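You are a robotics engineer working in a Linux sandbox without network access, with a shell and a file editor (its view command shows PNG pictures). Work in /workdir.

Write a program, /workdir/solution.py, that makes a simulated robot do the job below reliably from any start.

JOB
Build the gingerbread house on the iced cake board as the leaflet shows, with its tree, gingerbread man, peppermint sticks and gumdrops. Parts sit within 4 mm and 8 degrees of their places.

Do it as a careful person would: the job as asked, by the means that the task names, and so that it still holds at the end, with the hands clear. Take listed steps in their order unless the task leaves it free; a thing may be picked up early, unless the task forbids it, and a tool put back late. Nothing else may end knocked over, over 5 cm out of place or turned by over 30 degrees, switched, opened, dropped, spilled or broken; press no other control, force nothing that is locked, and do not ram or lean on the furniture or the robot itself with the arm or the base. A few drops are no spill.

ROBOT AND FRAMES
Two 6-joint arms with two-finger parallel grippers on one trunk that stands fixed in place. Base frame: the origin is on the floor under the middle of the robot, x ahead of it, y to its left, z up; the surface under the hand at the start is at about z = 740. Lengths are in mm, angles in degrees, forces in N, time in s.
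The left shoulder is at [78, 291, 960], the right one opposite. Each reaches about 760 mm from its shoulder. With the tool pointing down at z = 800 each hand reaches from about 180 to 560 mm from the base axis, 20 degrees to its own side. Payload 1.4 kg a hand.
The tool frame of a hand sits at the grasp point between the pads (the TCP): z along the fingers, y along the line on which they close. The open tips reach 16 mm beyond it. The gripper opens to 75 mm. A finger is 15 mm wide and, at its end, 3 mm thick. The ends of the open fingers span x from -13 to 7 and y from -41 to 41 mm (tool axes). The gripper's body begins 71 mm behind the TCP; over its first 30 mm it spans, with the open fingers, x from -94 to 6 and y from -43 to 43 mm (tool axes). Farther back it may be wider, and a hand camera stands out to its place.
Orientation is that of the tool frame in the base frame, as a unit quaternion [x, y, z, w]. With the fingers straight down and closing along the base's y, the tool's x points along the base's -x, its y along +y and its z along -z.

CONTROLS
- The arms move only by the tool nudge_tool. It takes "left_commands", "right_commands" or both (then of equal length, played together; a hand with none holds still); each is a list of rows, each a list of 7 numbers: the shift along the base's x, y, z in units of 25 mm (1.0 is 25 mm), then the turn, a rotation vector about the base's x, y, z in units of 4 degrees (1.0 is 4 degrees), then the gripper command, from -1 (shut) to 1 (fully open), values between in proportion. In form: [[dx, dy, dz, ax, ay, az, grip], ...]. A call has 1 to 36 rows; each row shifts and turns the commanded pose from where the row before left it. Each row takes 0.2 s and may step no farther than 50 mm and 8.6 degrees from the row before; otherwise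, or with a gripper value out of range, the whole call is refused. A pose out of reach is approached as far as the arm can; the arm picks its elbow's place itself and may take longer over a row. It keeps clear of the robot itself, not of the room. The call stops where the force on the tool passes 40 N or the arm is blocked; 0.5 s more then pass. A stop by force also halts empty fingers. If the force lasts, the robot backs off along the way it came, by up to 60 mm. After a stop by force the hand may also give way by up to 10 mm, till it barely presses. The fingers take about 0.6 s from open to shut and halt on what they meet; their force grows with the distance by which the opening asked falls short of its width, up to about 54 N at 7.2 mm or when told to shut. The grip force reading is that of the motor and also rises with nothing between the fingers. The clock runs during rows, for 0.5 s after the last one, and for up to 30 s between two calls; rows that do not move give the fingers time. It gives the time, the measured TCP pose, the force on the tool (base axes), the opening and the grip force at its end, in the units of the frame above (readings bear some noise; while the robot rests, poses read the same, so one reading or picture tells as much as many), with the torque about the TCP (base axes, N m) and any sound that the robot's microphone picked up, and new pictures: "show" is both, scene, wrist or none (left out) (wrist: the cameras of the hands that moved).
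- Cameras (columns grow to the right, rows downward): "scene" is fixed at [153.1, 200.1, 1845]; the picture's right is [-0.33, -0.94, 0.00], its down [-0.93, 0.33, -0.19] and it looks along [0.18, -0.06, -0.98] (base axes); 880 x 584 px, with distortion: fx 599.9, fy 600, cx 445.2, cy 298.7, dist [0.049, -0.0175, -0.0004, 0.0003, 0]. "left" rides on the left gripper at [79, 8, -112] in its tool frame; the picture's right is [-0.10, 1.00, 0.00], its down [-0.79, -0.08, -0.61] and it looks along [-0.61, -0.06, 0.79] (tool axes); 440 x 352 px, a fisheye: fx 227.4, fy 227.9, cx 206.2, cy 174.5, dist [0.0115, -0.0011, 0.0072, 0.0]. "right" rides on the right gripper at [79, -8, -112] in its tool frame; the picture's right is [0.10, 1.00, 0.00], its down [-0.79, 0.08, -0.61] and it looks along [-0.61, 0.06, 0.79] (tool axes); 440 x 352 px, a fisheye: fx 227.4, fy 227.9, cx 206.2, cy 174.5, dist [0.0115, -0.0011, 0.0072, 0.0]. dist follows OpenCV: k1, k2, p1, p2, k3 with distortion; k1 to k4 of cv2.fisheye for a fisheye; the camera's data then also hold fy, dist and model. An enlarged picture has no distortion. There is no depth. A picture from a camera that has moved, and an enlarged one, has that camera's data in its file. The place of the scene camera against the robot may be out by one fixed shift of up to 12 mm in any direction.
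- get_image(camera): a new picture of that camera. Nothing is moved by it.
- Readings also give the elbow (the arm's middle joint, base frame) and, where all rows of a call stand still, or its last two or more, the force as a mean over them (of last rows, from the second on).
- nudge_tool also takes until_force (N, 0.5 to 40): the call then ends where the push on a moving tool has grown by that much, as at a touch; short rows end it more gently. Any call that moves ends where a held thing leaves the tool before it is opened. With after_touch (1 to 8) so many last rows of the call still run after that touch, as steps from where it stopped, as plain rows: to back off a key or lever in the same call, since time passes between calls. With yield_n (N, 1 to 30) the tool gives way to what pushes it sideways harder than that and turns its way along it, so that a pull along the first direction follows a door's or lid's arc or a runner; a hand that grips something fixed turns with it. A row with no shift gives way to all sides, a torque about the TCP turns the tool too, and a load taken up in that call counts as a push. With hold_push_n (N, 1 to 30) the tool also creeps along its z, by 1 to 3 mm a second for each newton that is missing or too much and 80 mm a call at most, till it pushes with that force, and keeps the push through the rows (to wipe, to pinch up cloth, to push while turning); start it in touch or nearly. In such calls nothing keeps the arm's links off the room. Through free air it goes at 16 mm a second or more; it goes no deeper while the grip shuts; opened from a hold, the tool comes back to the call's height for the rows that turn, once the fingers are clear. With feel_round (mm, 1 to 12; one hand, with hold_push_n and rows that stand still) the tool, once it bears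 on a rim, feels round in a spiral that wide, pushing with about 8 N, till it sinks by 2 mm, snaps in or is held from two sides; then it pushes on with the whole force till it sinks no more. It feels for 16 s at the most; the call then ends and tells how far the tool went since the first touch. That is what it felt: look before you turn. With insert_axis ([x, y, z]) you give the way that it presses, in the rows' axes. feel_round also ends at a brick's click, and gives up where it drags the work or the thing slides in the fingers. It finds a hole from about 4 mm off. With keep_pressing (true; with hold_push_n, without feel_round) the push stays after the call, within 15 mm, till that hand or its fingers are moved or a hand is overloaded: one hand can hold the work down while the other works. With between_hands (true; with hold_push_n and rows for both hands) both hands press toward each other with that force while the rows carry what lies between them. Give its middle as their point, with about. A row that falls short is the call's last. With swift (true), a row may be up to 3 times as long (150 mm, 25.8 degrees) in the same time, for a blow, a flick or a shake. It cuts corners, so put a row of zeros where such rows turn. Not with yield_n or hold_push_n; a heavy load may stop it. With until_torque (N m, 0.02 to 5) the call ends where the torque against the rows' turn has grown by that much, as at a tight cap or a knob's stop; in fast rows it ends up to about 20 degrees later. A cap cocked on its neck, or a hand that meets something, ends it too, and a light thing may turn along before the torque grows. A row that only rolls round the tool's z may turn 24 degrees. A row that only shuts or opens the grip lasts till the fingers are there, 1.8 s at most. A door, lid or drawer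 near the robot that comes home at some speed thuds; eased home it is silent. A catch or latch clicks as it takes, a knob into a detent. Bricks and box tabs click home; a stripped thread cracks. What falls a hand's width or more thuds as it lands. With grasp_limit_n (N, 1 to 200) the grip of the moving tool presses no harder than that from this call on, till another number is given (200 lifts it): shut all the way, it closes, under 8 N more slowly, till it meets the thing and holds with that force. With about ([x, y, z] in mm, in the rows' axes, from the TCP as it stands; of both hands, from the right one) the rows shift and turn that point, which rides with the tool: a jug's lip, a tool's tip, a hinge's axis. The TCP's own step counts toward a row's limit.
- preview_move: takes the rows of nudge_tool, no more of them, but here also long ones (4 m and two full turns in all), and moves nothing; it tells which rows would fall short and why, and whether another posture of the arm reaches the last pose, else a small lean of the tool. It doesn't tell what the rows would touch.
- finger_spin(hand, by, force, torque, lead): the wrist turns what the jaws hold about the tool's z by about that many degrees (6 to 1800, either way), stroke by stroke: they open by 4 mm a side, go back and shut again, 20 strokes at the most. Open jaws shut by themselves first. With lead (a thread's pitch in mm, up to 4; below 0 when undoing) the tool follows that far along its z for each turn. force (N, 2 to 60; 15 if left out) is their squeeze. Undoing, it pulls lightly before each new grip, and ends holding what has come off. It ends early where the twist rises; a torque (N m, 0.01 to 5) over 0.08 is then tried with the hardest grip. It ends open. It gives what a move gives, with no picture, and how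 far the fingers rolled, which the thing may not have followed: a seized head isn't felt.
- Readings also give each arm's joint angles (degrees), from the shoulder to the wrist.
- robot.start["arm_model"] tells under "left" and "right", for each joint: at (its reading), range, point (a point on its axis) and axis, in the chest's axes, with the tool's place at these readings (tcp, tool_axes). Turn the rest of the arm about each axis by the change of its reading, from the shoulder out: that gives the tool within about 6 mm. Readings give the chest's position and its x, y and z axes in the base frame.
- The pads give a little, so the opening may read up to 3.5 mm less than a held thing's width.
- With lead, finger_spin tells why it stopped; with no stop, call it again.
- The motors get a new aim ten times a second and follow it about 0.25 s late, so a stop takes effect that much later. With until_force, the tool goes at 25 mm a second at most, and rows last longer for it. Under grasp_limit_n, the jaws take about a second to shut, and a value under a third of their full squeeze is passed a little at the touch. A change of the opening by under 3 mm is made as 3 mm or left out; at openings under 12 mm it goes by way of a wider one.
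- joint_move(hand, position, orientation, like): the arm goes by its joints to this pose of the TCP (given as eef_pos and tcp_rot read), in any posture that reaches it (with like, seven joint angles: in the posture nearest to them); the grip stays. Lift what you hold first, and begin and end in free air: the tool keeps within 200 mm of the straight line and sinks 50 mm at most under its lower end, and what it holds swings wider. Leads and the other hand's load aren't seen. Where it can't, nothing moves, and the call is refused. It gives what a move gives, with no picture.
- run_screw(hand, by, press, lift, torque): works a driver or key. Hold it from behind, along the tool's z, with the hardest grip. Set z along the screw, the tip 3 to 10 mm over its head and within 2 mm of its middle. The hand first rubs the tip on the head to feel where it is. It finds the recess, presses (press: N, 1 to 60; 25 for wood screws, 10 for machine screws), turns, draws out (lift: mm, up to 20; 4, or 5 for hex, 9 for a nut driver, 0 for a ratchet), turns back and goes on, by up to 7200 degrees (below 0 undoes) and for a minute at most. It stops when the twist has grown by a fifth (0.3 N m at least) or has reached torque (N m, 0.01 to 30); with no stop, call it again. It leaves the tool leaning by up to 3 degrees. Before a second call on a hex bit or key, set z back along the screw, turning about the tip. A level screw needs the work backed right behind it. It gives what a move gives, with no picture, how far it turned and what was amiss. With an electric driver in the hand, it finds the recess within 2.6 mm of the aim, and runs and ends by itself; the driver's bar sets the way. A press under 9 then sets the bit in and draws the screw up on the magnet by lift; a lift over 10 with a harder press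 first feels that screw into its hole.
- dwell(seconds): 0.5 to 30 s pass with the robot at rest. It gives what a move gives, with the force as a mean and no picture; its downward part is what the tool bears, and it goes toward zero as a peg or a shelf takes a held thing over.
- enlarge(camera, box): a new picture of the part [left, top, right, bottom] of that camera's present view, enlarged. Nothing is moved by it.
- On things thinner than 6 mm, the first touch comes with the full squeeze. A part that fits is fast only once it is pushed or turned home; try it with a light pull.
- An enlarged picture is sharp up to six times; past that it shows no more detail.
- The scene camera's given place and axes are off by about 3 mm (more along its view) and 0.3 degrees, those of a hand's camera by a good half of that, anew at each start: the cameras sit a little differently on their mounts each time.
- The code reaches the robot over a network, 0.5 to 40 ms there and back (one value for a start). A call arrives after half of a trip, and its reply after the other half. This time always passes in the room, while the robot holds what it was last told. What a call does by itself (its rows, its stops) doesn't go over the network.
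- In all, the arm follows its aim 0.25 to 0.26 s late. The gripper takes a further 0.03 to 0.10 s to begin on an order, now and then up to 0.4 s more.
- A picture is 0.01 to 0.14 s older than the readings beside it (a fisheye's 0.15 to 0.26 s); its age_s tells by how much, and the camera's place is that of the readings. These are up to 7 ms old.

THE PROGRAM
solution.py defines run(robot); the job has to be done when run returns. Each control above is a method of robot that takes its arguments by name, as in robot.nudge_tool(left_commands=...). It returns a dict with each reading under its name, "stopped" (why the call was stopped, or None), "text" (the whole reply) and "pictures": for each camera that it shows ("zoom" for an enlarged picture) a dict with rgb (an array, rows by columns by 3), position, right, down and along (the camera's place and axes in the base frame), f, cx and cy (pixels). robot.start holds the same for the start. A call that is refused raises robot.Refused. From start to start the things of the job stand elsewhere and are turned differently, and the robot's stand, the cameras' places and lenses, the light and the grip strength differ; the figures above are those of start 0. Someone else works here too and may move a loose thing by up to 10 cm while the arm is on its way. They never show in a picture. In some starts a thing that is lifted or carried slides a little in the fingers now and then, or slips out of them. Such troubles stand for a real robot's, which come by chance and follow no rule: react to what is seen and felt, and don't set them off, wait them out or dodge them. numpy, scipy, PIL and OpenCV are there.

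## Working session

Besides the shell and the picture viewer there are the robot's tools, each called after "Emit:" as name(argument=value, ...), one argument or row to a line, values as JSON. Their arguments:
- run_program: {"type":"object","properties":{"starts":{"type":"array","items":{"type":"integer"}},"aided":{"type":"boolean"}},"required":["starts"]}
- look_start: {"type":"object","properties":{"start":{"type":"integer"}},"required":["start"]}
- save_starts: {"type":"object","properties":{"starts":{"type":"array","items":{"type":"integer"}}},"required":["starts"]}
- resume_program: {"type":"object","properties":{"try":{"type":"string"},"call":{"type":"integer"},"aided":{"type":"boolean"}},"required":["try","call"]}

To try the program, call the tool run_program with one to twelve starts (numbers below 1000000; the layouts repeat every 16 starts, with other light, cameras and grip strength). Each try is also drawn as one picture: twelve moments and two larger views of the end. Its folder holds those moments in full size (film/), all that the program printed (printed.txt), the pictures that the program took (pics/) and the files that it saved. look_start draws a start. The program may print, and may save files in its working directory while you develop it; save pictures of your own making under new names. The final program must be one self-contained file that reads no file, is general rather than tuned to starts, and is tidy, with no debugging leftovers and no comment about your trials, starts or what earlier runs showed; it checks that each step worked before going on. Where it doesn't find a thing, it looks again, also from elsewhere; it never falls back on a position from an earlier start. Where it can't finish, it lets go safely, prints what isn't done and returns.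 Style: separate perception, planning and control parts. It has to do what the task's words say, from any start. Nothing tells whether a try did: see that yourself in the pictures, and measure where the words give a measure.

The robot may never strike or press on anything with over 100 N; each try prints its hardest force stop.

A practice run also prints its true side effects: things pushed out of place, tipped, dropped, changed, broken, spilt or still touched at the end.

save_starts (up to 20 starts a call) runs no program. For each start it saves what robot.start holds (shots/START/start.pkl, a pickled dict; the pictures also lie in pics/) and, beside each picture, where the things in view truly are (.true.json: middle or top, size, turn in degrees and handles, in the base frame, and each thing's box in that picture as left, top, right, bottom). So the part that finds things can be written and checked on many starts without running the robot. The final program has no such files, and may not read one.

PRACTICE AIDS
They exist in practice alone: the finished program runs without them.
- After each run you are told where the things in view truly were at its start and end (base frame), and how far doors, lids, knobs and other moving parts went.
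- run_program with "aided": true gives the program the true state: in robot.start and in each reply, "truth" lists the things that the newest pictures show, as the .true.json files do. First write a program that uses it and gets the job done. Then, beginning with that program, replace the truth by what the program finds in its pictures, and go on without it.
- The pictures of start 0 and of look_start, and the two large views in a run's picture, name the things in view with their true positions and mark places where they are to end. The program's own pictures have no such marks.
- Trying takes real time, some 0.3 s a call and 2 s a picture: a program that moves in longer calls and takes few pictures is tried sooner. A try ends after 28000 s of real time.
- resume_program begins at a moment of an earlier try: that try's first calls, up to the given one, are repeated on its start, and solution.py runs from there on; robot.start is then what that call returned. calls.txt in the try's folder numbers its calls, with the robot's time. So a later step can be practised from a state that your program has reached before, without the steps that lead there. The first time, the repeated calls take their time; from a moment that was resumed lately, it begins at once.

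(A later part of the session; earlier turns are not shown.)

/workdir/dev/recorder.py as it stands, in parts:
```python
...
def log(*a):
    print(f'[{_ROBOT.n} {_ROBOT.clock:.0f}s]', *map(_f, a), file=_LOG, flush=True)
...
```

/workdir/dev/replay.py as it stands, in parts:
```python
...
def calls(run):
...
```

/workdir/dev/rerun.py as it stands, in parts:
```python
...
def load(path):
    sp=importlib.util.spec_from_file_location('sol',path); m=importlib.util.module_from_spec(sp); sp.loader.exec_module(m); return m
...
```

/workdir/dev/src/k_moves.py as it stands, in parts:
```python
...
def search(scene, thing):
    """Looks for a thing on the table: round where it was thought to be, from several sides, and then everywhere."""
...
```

View /tmp/v.png

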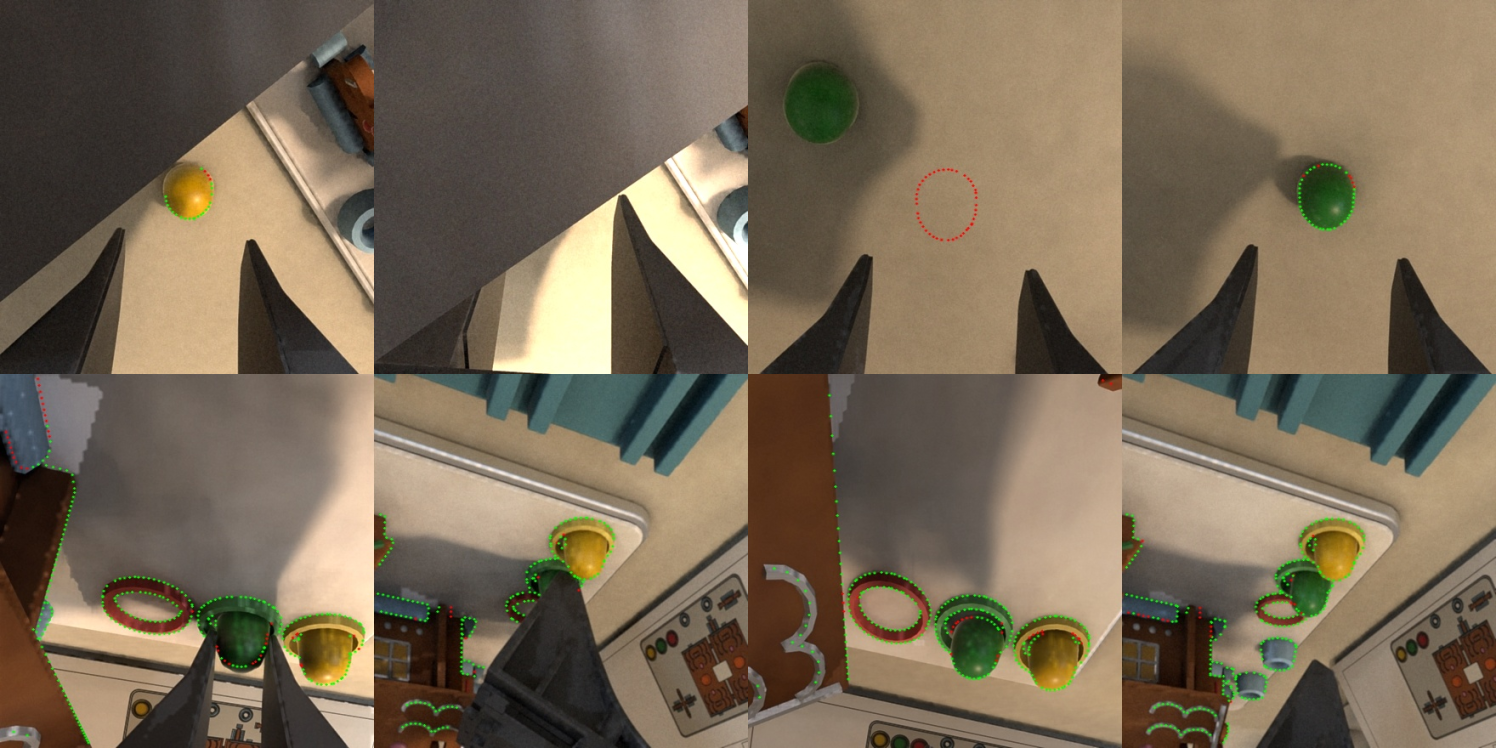

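```bash
cd /workdir/dev; cat > /tmp/a.py <<'E'
from replay import *
d,C=calls('050_start91')
for n in range(1016,1031):
    _,name,args,r=C[n]
    if 'right_commands' in args:
        c=np.array(args['right_commands']); print(n,len(c),(c[:,:3].sum(0)*25).round(1),(c[:,3:6].sum(0)*4).round(1),round((c[-1,6]+1)*37.5,1),r['clock'],r['right_eef_pos'],r['right_tcp_rot'],r['right_finger_gap'],r['right_finger_force'])
E
./py /tmp/a.py; grep "PLAN green" /workdir/runs/050_start91/log.txt; grep -hE "SET (green|red) gum|SET stick" /workdir/runs/0{47,48,50}_*/log.txt | sed 's/.*SET //' | awk '{t=$NF; sub(/.*,/,"",t); sub(/\)/,"",t); if (t+0>3) print}' | head -20; grep -n "gumdrop" src/b_kit.py
```

```text
1017 1 [ 0.3  0.2 -3. ] [ 0. -0. -0.] 0.0 1296.4 [492.0, 106.0, 786.4] [-0.08, 0.957, 0.055, 0.273] 18.5 6.7
1018 1 [ 0.2  0.2 -3. ] [ 0. -0. -0.] 0.0 1297.1 [491.9, 106.4, 781.9] [-0.081, 0.957, 0.054, 0.272] 18.5 6.5
1019 1 [ 0.3  0.1 -2.2] [ 0.  -0.1 -0. ] 0.0 1297.8 [492.3, 106.7, 781.5] [-0.08, 0.957, 0.054, 0.273] 18.5 6.1
1020 1 [ 0.1  0.  -1.8] [ 0. -0. -0.] 0.0 1298.7 [493.3, 107.5, 781.2] [-0.08, 0.957, 0.055, 0.274] 18.5 6.5
1025 2 [1.3 0.6 7.6] [ 0.2 -0.   0.1] 0.0 1301.0 [495.0, 108.0, 785.4] [-0.08, 0.956, 0.056, 0.275] 18.5 6.3
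1026 2 [0. 0. 0.] [0. 0. 0.] 25.7 1302.2 [494.6, 106.1, 783.5] [-0.079, 0.957, 0.054, 0.273] 25.5 0.0
1027 2 [0. 0. 0.] [0. 0. 0.] 29.0 1303.1 [493.7, 107.4, 783.8] [-0.08, 0.957, 0.054, 0.274] 28.5 0.0
1028 2 [ 0.3 -0.2 10. ] [-0.1 -0.  -0. ] 29.0 1304.0 [495.8, 108.9, 790.1] [-0.079, 0.956, 0.057, 0.277] 28.5 0.1
1029 1 [-1.1 -0.7  2.9] [-0.2  0.1 -0. ] 29.0 1304.7 [495.8, 108.8, 794.6] [-0.079, 0.955, 0.059, 0.279] 28.5 0.1
1030 1 [-1.1 -0.7  3. ] [-0.2  0.1 -0. ] 29.0 1305.4 [494.9, 109.2, 798.8] [-0.08, 0.956, 0.058, 0.278] 28.5 0.0
[983 1240s] PLAN green gumdrop right 5.20 0 20.00 [-0.3 -0.4 -0.9 1.8 3.0 19.6] 
green gumdrop [-0.5 -2.7 1.8 0.6 -0.3 -0.3] (33,0.70) TRUE ([0.6 -1.3 2.5],4,14)
118:    shapes.update({"red gumdrop": dome(RED), "green gumdrop": dome(GREEN), "yellow gumdrop": dome(YELLOW),
126:GUMDROPS = ("red gumdrop", "green gumdrop", "yellow gumdrop")
170:            *([Step(name + " gumdrop", shift(*RINGS[colour]), ((3.5, 0),), drop=5.5)]
```

```bash
cd /workdir/dev; cat > /tmp/a.py <<'E'
import glob,pickle,re,numpy as np
out=[]
for run in sorted(glob.glob('/workdir/runs/050_*')):
    C=[]
    with open(run+'/calls.pkl','rb') as f:
        while True:
            try: C.append(pickle.load(f))
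            except Exception: break
    names={}
    for l in open(run+'/log.txt'):
        m=re.match(r'\[(\d+) \d+s\] PLAN (.*) (left|right) ',l)
        if m: names[int(m[1])]=m[2]
    M=[c for c in C if 'clock' in c[3]]
    for a,b,c,e in zip(M,M[1:],M[2:],M[3:]):
        for h in ('left','right'):
            rb,rc=b[2].get(h+'_commands'),c[2].get(h+'_commands')
            if rb and rc and 'yield_n' in b[2] and b[3][h+'_finger_force']>0.8 and c[3][h+'_finger_gap']>b[3][h+'_finger_gap']+3 and np.abs(np.array(rc)[:,:3]).sum()==0:
                nm=names[max(k for k in names if k<=b[0])] if any(k<=b[0] for k in names) else 'board'
                p=[np.array(x[3][h+'_eef_pos']) for x in (a,b,c,e)]
                out.append((nm,np.array(rb)[:,2].sum()*25,(p[1]-p[0])[2],np.linalg.norm((p[1]-p[0])[:2]),(p[3]-p[1])[2],np.linalg.norm((p[3]-p[1])[:2])))
for nm in sorted({o[0] for o in out}):
    A=np.array([o[1:] for o in out if o[0]==nm]); print(nm,len(A),'cmd z',np.percentile(A[:,0],[50,100]).round(1),'rise',np.percentile(A[:,1],[50,90,100]).round(1),'side',np.percentile(A[:,2],[50,100]).round(1),'after: z',np.percentile(A[:,3],[0,50,100]).round(1),'side',np.percentile(A[:,4],[50,100]).round(1))
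E
./py /tmp/a.py
```

```text
board 10 cmd z [3.8 6.4] rise [0.6 0.7 0.9] side [1.7 2.2] after: z [3.1 5.7 6.9] side [2.5 3.8]
chimney 13 cmd z [4.1 7.5] rise [0.8 3.8 4.6] side [1.  3.8] after: z [-0.5  0.1  2.1] side [0.6 1.2]
door 11 cmd z [4.2 6.7] rise [0.5 1.  2. ] side [0.6 1.5] after: z [-2.3 -0.3  0.7] side [0.7 3. ]
doorway gable 12 cmd z [5.2 7.4] rise [1.  1.5 2.9] side [0.9 1.2] after: z [-3.  -0.3  0.9] side [0.7 2.1]
green gumdrop 11 cmd z [7.4 8.6] rise [1.9 3.7 4.2] side [1.4 2.7] after: z [-2.8  0.4  1.7] side [1.1 3.9]
lower tree half 16 cmd z [6.3 7.7] rise [1.1 1.6 1.7] side [0.9 2.6] after: z [-3.1  0.5 64.7] side [1.2 3.8]
man 12 cmd z [6.7 7.8] rise [1.5 2.  2.6] side [1.  1.9] after: z [-1.7  0.2  1. ] side [0.7 2.6]
red gumdrop 11 cmd z [7.3 8.5] rise [1.6 2.7 2.7] side [1. 3.] after: z [-1.   0.4  1.9] side [0.9 3. ]
roof 24 cmd z [1.1 6.5] rise [0.2 1.1 2.3] side [0.5 2.4] after: z [-0.4  0.4  1.8] side [0.6 2.2]
stick 22 cmd z [6.7 8.4] rise [1.4 2.2 2.5] side [0.7 1.8] after: z [-1.8  0.1  2.5] side [0.8 4.4]
upper tree half 12 cmd z [6.5 7.9] rise [1.4 1.6 1.6] side [0.8 2.1] after: z [-0.6  0.1  3.2] side [0.6 2.8]
wall 25 cmd z [6.1 8.2] rise [1.2 2.5 3.4] side [0.5 1.7] after: z [-4.1  0.1  2. ] side [0.7 2.6]
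window gable 12 cmd z [5.7 7.2] rise [1.  1.8 2.6] side [0.8 2.1] after: z [-1.1  0.   0.8] side [0.4 2.4]
yellow gumdrop 11 cmd z [7.  9.3] rise [1.7 2.4 2.6] side [1.1 2. ] after: z [-0.5  0.1  1. ] side [0.8 2.5]
```

```bash
cd /workdir/runs; grep -hE "SET .*gum" 0{47,48,50}_*/log.txt | sed 's/.*SET //' | python3 -c "
import sys,re,math
R=[]
for l in sys.stdin:
    v=list(map(float,re.search(r'\[(.*?)\]',l)[1].split())); sh=re.search(r'\((\d+),([\d.]+)\)',l)
    R.append((round(math.hypot(v[0],v[1],max(v[2],v[2]/3)),1),l[:3],v[:3],sh[2]))
R.sort(reverse=True); print(len(R)); print(R[:14])"; sed -n 150,172p ../dev/src/b_kit.py
```

```text
64
[(4.1, 'yel', [-2.5, 0.2, 3.2], '0.66'), (3.8, 'yel', [-2.7, 0.9, 2.5], '0.97'), (3.7, 'yel', [-2.5, 0.1, 2.7], '1.00'), (3.3, 'yel', [0.2, -0.9, 3.2], '0.56'), (3.3, 'yel', [-0.2, 0.4, 3.3], '0.51'), (3.3, 'gre', [-0.5, -2.7, 1.8], '0.70'), (3.2, 'yel', [0.8, -0.7, 3.0], '0.52'), (2.5, 'red', [0.4, 2.3, 0.9], '0.81'), (2.5, 'gre', [1.1, 1.8, 1.4], '0.90'), (2.4, 'red', [1.9, 0.1, 1.4], '0.85'), (2.3, 'yel', [-1.1, 0.4, 2.0], '0.73'), (2.3, 'gre', [0.6, -1.2, 1.9], '0.76'), (2.3, 'gre', [-1.3, -0.8, 1.7], '0.85'), (2.1, 'red', [1.6, 0.7, 1.2], '0.67')]
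    def __init__(self, name, place, catches=((BEAD_HEIGHT, 1),), bases=(), drop=2.5, site=None):
        self.name, self.catches, self.entry, self.bases, self.drop, self.site = name, catches, catches[0][0], bases, drop, site
        any_way_round = name in ROUND or (site and site.name == "table")
        self.places = [place @ turn(Z, yaw) for yaw in range(0, 360, 20 if any_way_round else 360 if name == "board" else 180)]


def leaflet():
    """The steps in their order; those of one group may be done in any order."""
    house, slope = shift(*HOUSE), np.degrees(np.arctan2(*((GABLE_EAVES - GABLE_PEAK) * (1, -1))[::-1]))
    ridge, gables = house @ shift(z=GABLE_PEAK[1]), ("window gable", "doorway gable")
    return [[Step("wall", house @ shift(x=s * WALL_SPACING / 2) @ turn(Z, 90)) for s in (-1, 1)],
            [Step("door", shift(*DOOR_PLACE) @ turn(Z, 90))],
            *([Step(name, house @ shift(y=s * GABLE_SPACING / 2), ((62, 1), (30.5, 0)), ("wall",))]
              for name, s in zip(gables, (1, -1))),
            [Step("roof", ridge @ turn(Z, yaw) @ turn(Y, slope) @ shift(x=42.55), ((TAB_HEIGHT + SLANT_DROP, 1),), gables)
             for yaw in (0, 180)],
            [Step("lower tree half", shift(*TREE_PLACE))],
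            [Step("chimney", ridge @ shift(z=COOKIE / np.cos(np.radians(slope)) - 11.8), ((9, 0),), ("roof",))],
            [Step("man", shift(*MAN_PLACE))],
            [Step("upper tree half", shift(*TREE_PLACE) @ turn(Z, 90), ((82, 1), (40.7, 0)), ("lower tree half",))],
            *([Step(name + " gumdrop", shift(*RINGS[colour]), ((3.5, 0),), drop=5.5)]
              for name, colour in (("yellow", YELLOW), ("green", GREEN), ("red", RED))),
            [Step("stick", shift(*place), ((12.2, 0),), drop=4.0) for place in SOCKETS]]
```

```bash
cd /workdir/runs; grep -E "SET yellow" 0{47,48,50}_*/log.txt | sed 's/TRUE.*//; s/.log.txt://; s/SET yellow gumdrop//' | awk '{z=$5; if (z>1.9) print}'; cd ../dev; ./py - <<'E'
import cv2,numpy as np,glob,re
ims=[]
for f in sorted(glob.glob('/workdir/runs/04[78]_*/log.txt')+glob.glob('/workdir/runs/050_*/log.txt')):
    for l in open(f):
        m=re.match(r'\[(\d+) \d+s\] +SET yellow gumdrop \[(.*?)\]',l)
        if m and float(m[2].split()[2])>2.4:
            im=cv2.imread(f[:-7]+f'fits/{int(m[1]):04d}.jpg'); pad=np.zeros((440,880,3),'u1'); pad[:,:im.shape[1]]=im
            cv2.putText(pad,f[14:25]+' '+m[1],(5,25),0,0.8,(0,0,255),2); ims.append(pad)
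ims+= [np.zeros_like(ims[0])]*(len(ims)%2)
im=np.vstack([np.hstack(ims[i:i+2]) for i in range(0,len(ims),2)]); cv2.imwrite('/tmp/v.png',cv2.resize(im,None,fx=0.85,fy=0.85,interpolation=cv2.INTER_AREA))
E
```

```text
047_start52[140 246s]    [0.8 -0.7 3.0 -0.5 0.6 0.0] (16,0.52) 
047_start53[231 413s]    [-1.1 0.4 2.0 -0.6 -0.7 -0.2] (24,0.73) 
048_start68[954 1380s]    [-2.5 0.2 3.2 -0.2 -0.5 -0.2] (21,0.66) 
048_start68[957 1391s]    [-2.5 0.1 2.7 0.7 -0.5 -0.1] (31,1.00) 
048_start69[868 1156s]    [-2.7 0.9 2.5 -0.4 0.5 -0.5] (29,0.97) 
050_start84[944 1345s]    [0.2 -0.9 3.2 0.0 -0.0 0.1] (19,0.56) 
050_start90[878 1168s]    [-0.2 0.4 3.3 -0.2 0.2 0.1] (18,0.51) 
```

View /tmp/v.png

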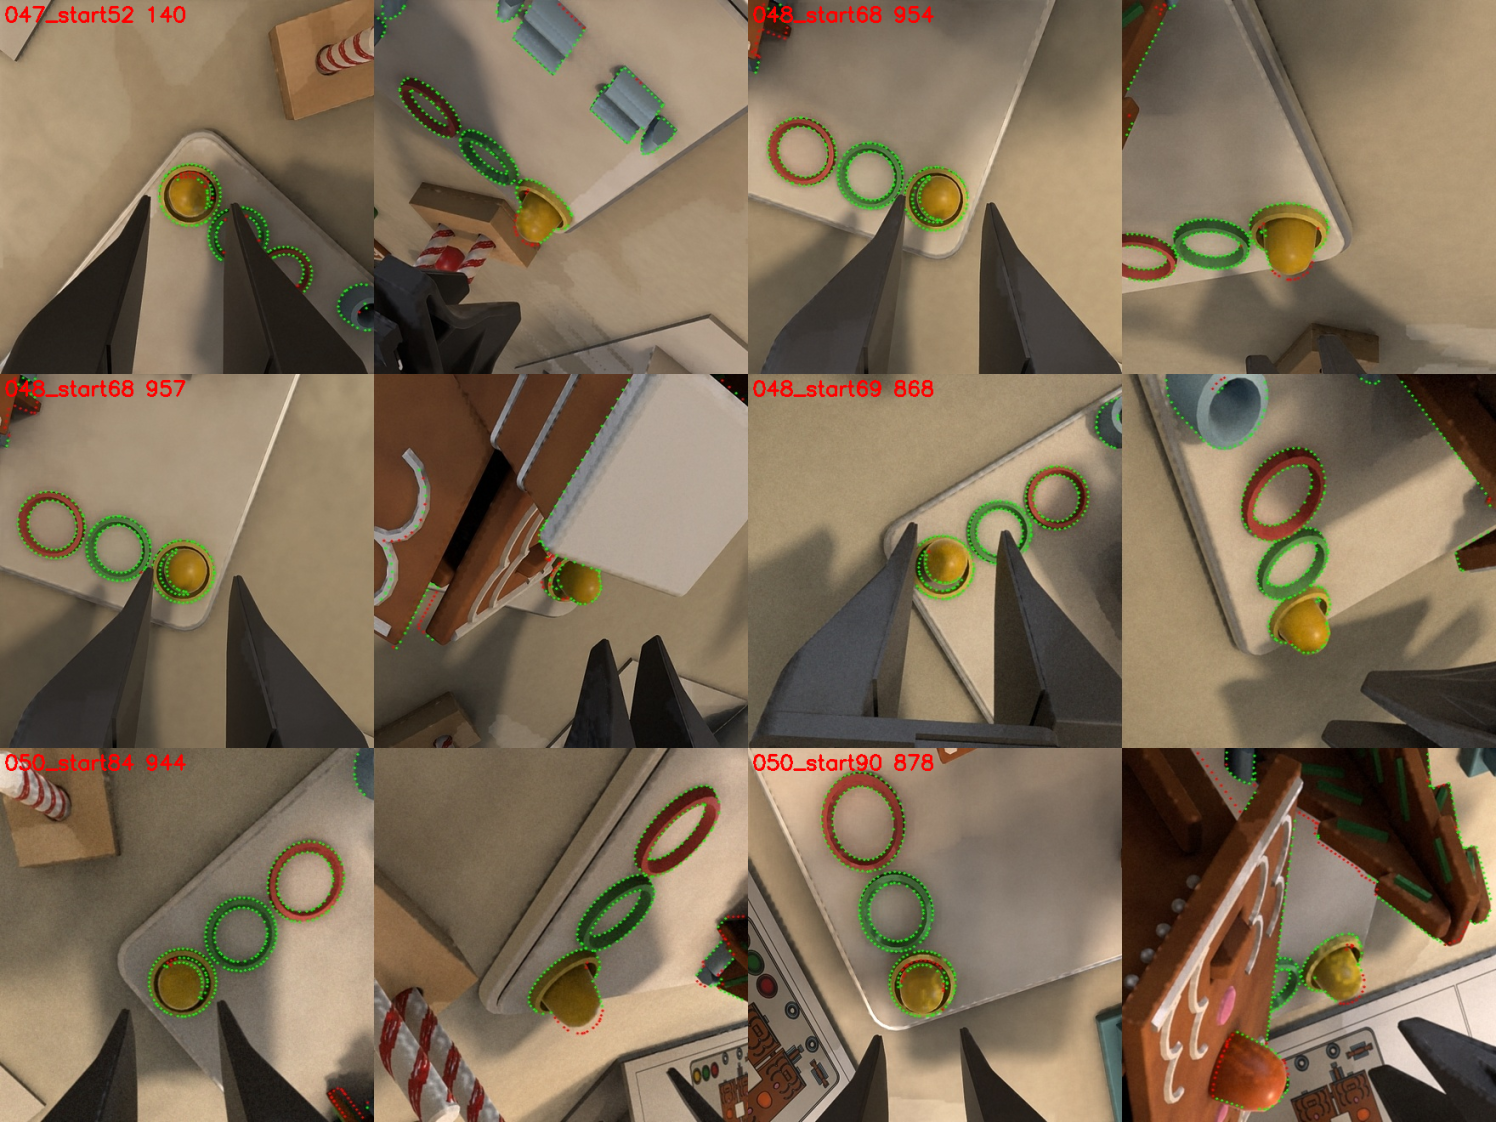

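```bash
cd /workdir/dev; grep -n "def support" -A14 src/d_vision.py; grep -n "def best_fit" -A22 src/*.py | cut -d- -f3- | cut -c1-150; grep -nE "^(STANDING|ROUND|COOKIES)" src/b_kit.py; cat > /tmp/a.py <<'E'
from replay import *
d,C=calls('048_start69')
for n in range(848,862):
    _,name,args,r=C[n]
    for h in ('left','right'):
      if h+'_commands' in args:
        c=np.array(args[h+'_commands']); print(n,len(c),(c[:,:3].sum(0)*25).round(1),round((c[-1,6]+1)*37.5,1),r[h+'_eef_pos'],r[h+'_finger_gap'],r[h+'_finger_force'])
E
./py /tmp/a.py
```

```text
252:    def support(self, bodies, camera=None):
253-        """How many outline points of the bodies lie on an edge, and their share of all their points."""
254-        chosen = [o for o in self.outlines if o.body in bodies and camera in (None, o.view.camera)]
255-        good = sum(int(np.sum((o.weight > 0.3) & (np.abs(o.misses()) < 1.8))) for o in chosen)
256-        return good, good / max(sum(len(o.points) for o in chosen), FEWEST_POINTS)
257-
258-    def closeness(self, body):
259-        """From 0 to 1: how closely a body's outline follows the edges."""
260-        merits = [o.weight / (1 + o.misses() ** 2) for o in self.outlines if o.body is body]
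261-        return float(np.mean(np.concatenate(merits))) if merits else 0.0
262-
263-
264-def best_fit(views, watched, others, free, enough=0.0):
265-    """The fit that the views support best, of several; more are tried while too little of the first watched body shows."""
266-    start, results = [b.local for b in free], []
src/d_vision.py:264:def best_fit(views, watched, others, free, enough=0.0):
    """The fit that the views support best, of several; more are tried while too little of the first watched body shows."""
    start, results = [b.local for b in free], []
    for reaches, scatter in [(NARROW, None), (WIDE, None), *[(WIDE, np.random.default_rng(0))] * SCATTERED_FITS]:
        for body, local in zip(free, start):
            body.local = local
        fit = Fit(views, watched, others, free, reaches, scatter)
        good, share = fit.support(watched)
        results.append((good * share, fit.support(watched[:1])[1], fit, [b.local for b in free]))
        _, share, fit, poses = max(results, key=lambda result: result[0])
        if len(results) > 1 and share >= enough:
            break
    if len(results) > 2: log("    scattered", len(results), results[1][1], share)  # DEV
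    for body, local in zip(free, poses):
        body.local = local
    return fit
125:COOKIES = ("wall", "window gable", "doorway gable", "door", "man", "lower tree half", "upper tree half")
127:ROUND = ("stick", *GUMDROPS)
848 1 [ 0.  -0.1 -3. ] 0.0 [269.8, -92.6, 771.2] 19.2 5.2
849 1 [ 0.  -0.1 -3. ] 0.0 [269.3, -91.7, 770.1] 19.2 5.6
850 1 [ 0.3 -0.5 -3. ] 0.0 [268.7, -91.1, 769.8] 19.2 5.6
855 2 [-2.9  1.6  7.3] 0.0 [268.2, -90.8, 770.9] 19.2 5.4
856 2 [0. 0. 0.] 25.7 [268.3, -90.8, 771.2] 25.5 0.0
857 2 [0. 0. 0.] 29.0 [270.1, -90.6, 771.3] 29.2 0.1
858 1 [0.7 0.2 7. ] 29.0 [269.8, -91.1, 774.1] 29.2 0.0
859 1 [-0.3  0.   2.9] 29.0 [269.7, -91.4, 777.8] 29.2 0.1
860 1 [-0.   0.4  3. ] 29.0 [269.5, -91.3, 780.3] 29.2 0.0
861 1 [0.1 0.3 3. ] 29.0 [269.3, -91.0, 783.4] 29.2 0.0
```

```bash
cd /workdir/runs; awk -F'[][ ]' '$2>=836 && $2<=868' 048_start69/log.txt | grep -E "hover|moved|SET|in hand" | cut -c1-150; grep -n "STANDING =" ../dev/src/*.py; cd ../dev; ./py - <<'E'
import cv2,numpy as np,glob
d='/workdir/runs/048_start69/'
fs=sorted(glob.glob(d+'pics/*.png'),key=lambda f:int(f.split('/')[-1].split('_')[0]))
from replay import *
_,C=calls('048_start69')
def pic(n): return cv2.imread(d+'pics/'+list(C[n][3]['pictures'].values())[0]['file'])
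ns=[n for n in list(range(851,855))+list(range(866,869)) if C[n][3].get('pictures')]
print(ns)
ims=[pic(n) for n in ns][-4:]
cv2.imwrite('/tmp/v.png',np.hstack([cv2.resize(np.clip(i*1.3,0,255).astype('u1'),(440,440)) for i in ims]))
E
```

```text
[839 1137s]   hover 14.50 [15.3] off [1.3 2.7] place [1.3 2.7 15.3 0.5 0.2 -0.1] TRUE ([316.8 -153.5 -9.5],-3,0) astray ()
[842 1140s]   hover 14.50 [15.0] off [0.0 0.7] place [-0.0 -0.7 15.0 -0.1 -0.0 0.1] TRUE ([316.8 -153.5 -9.5],-3,0) astray ()
[847 1142s]   moved 8.00 True [7.9] off [0.5 0.2] place [-0.5 0.2 7.9 -0.1 -0.2 -0.1] TRUE ([316.8 -153.5 -9.5],-3,0) astray ()
[852 1145s]   moved -1.50 False [4.4] off [2.5 0.7] place [-2.5 0.7 4.4 -0.5 1.1 -0.6] TRUE ([316.8 -153.5 -9.5],-3,0) astray ()
[854 1145s]   moved -4.00 False [4.3] off [2.8 0.7] place [-2.8 0.7 4.3 -0.5 1.2 -0.7] TRUE ([316.8 -153.5 -9.5],-3,0) astray ()
[868 1156s]   SET yellow gumdrop [-2.7 0.9 2.5 -0.4 0.5 -0.5] (29,0.97) TRUE ([316.8 -153.5 -9.5],-3,0)
../dev/src/h_scene.py:14:STANDING = {"board": (360, 4), "wide rack": (360, 6), "narrow rack": (360, 6), "roof": (180, 6), "chimney": (180, 15),
[851, 852, 853, 854, 867, 868]
```

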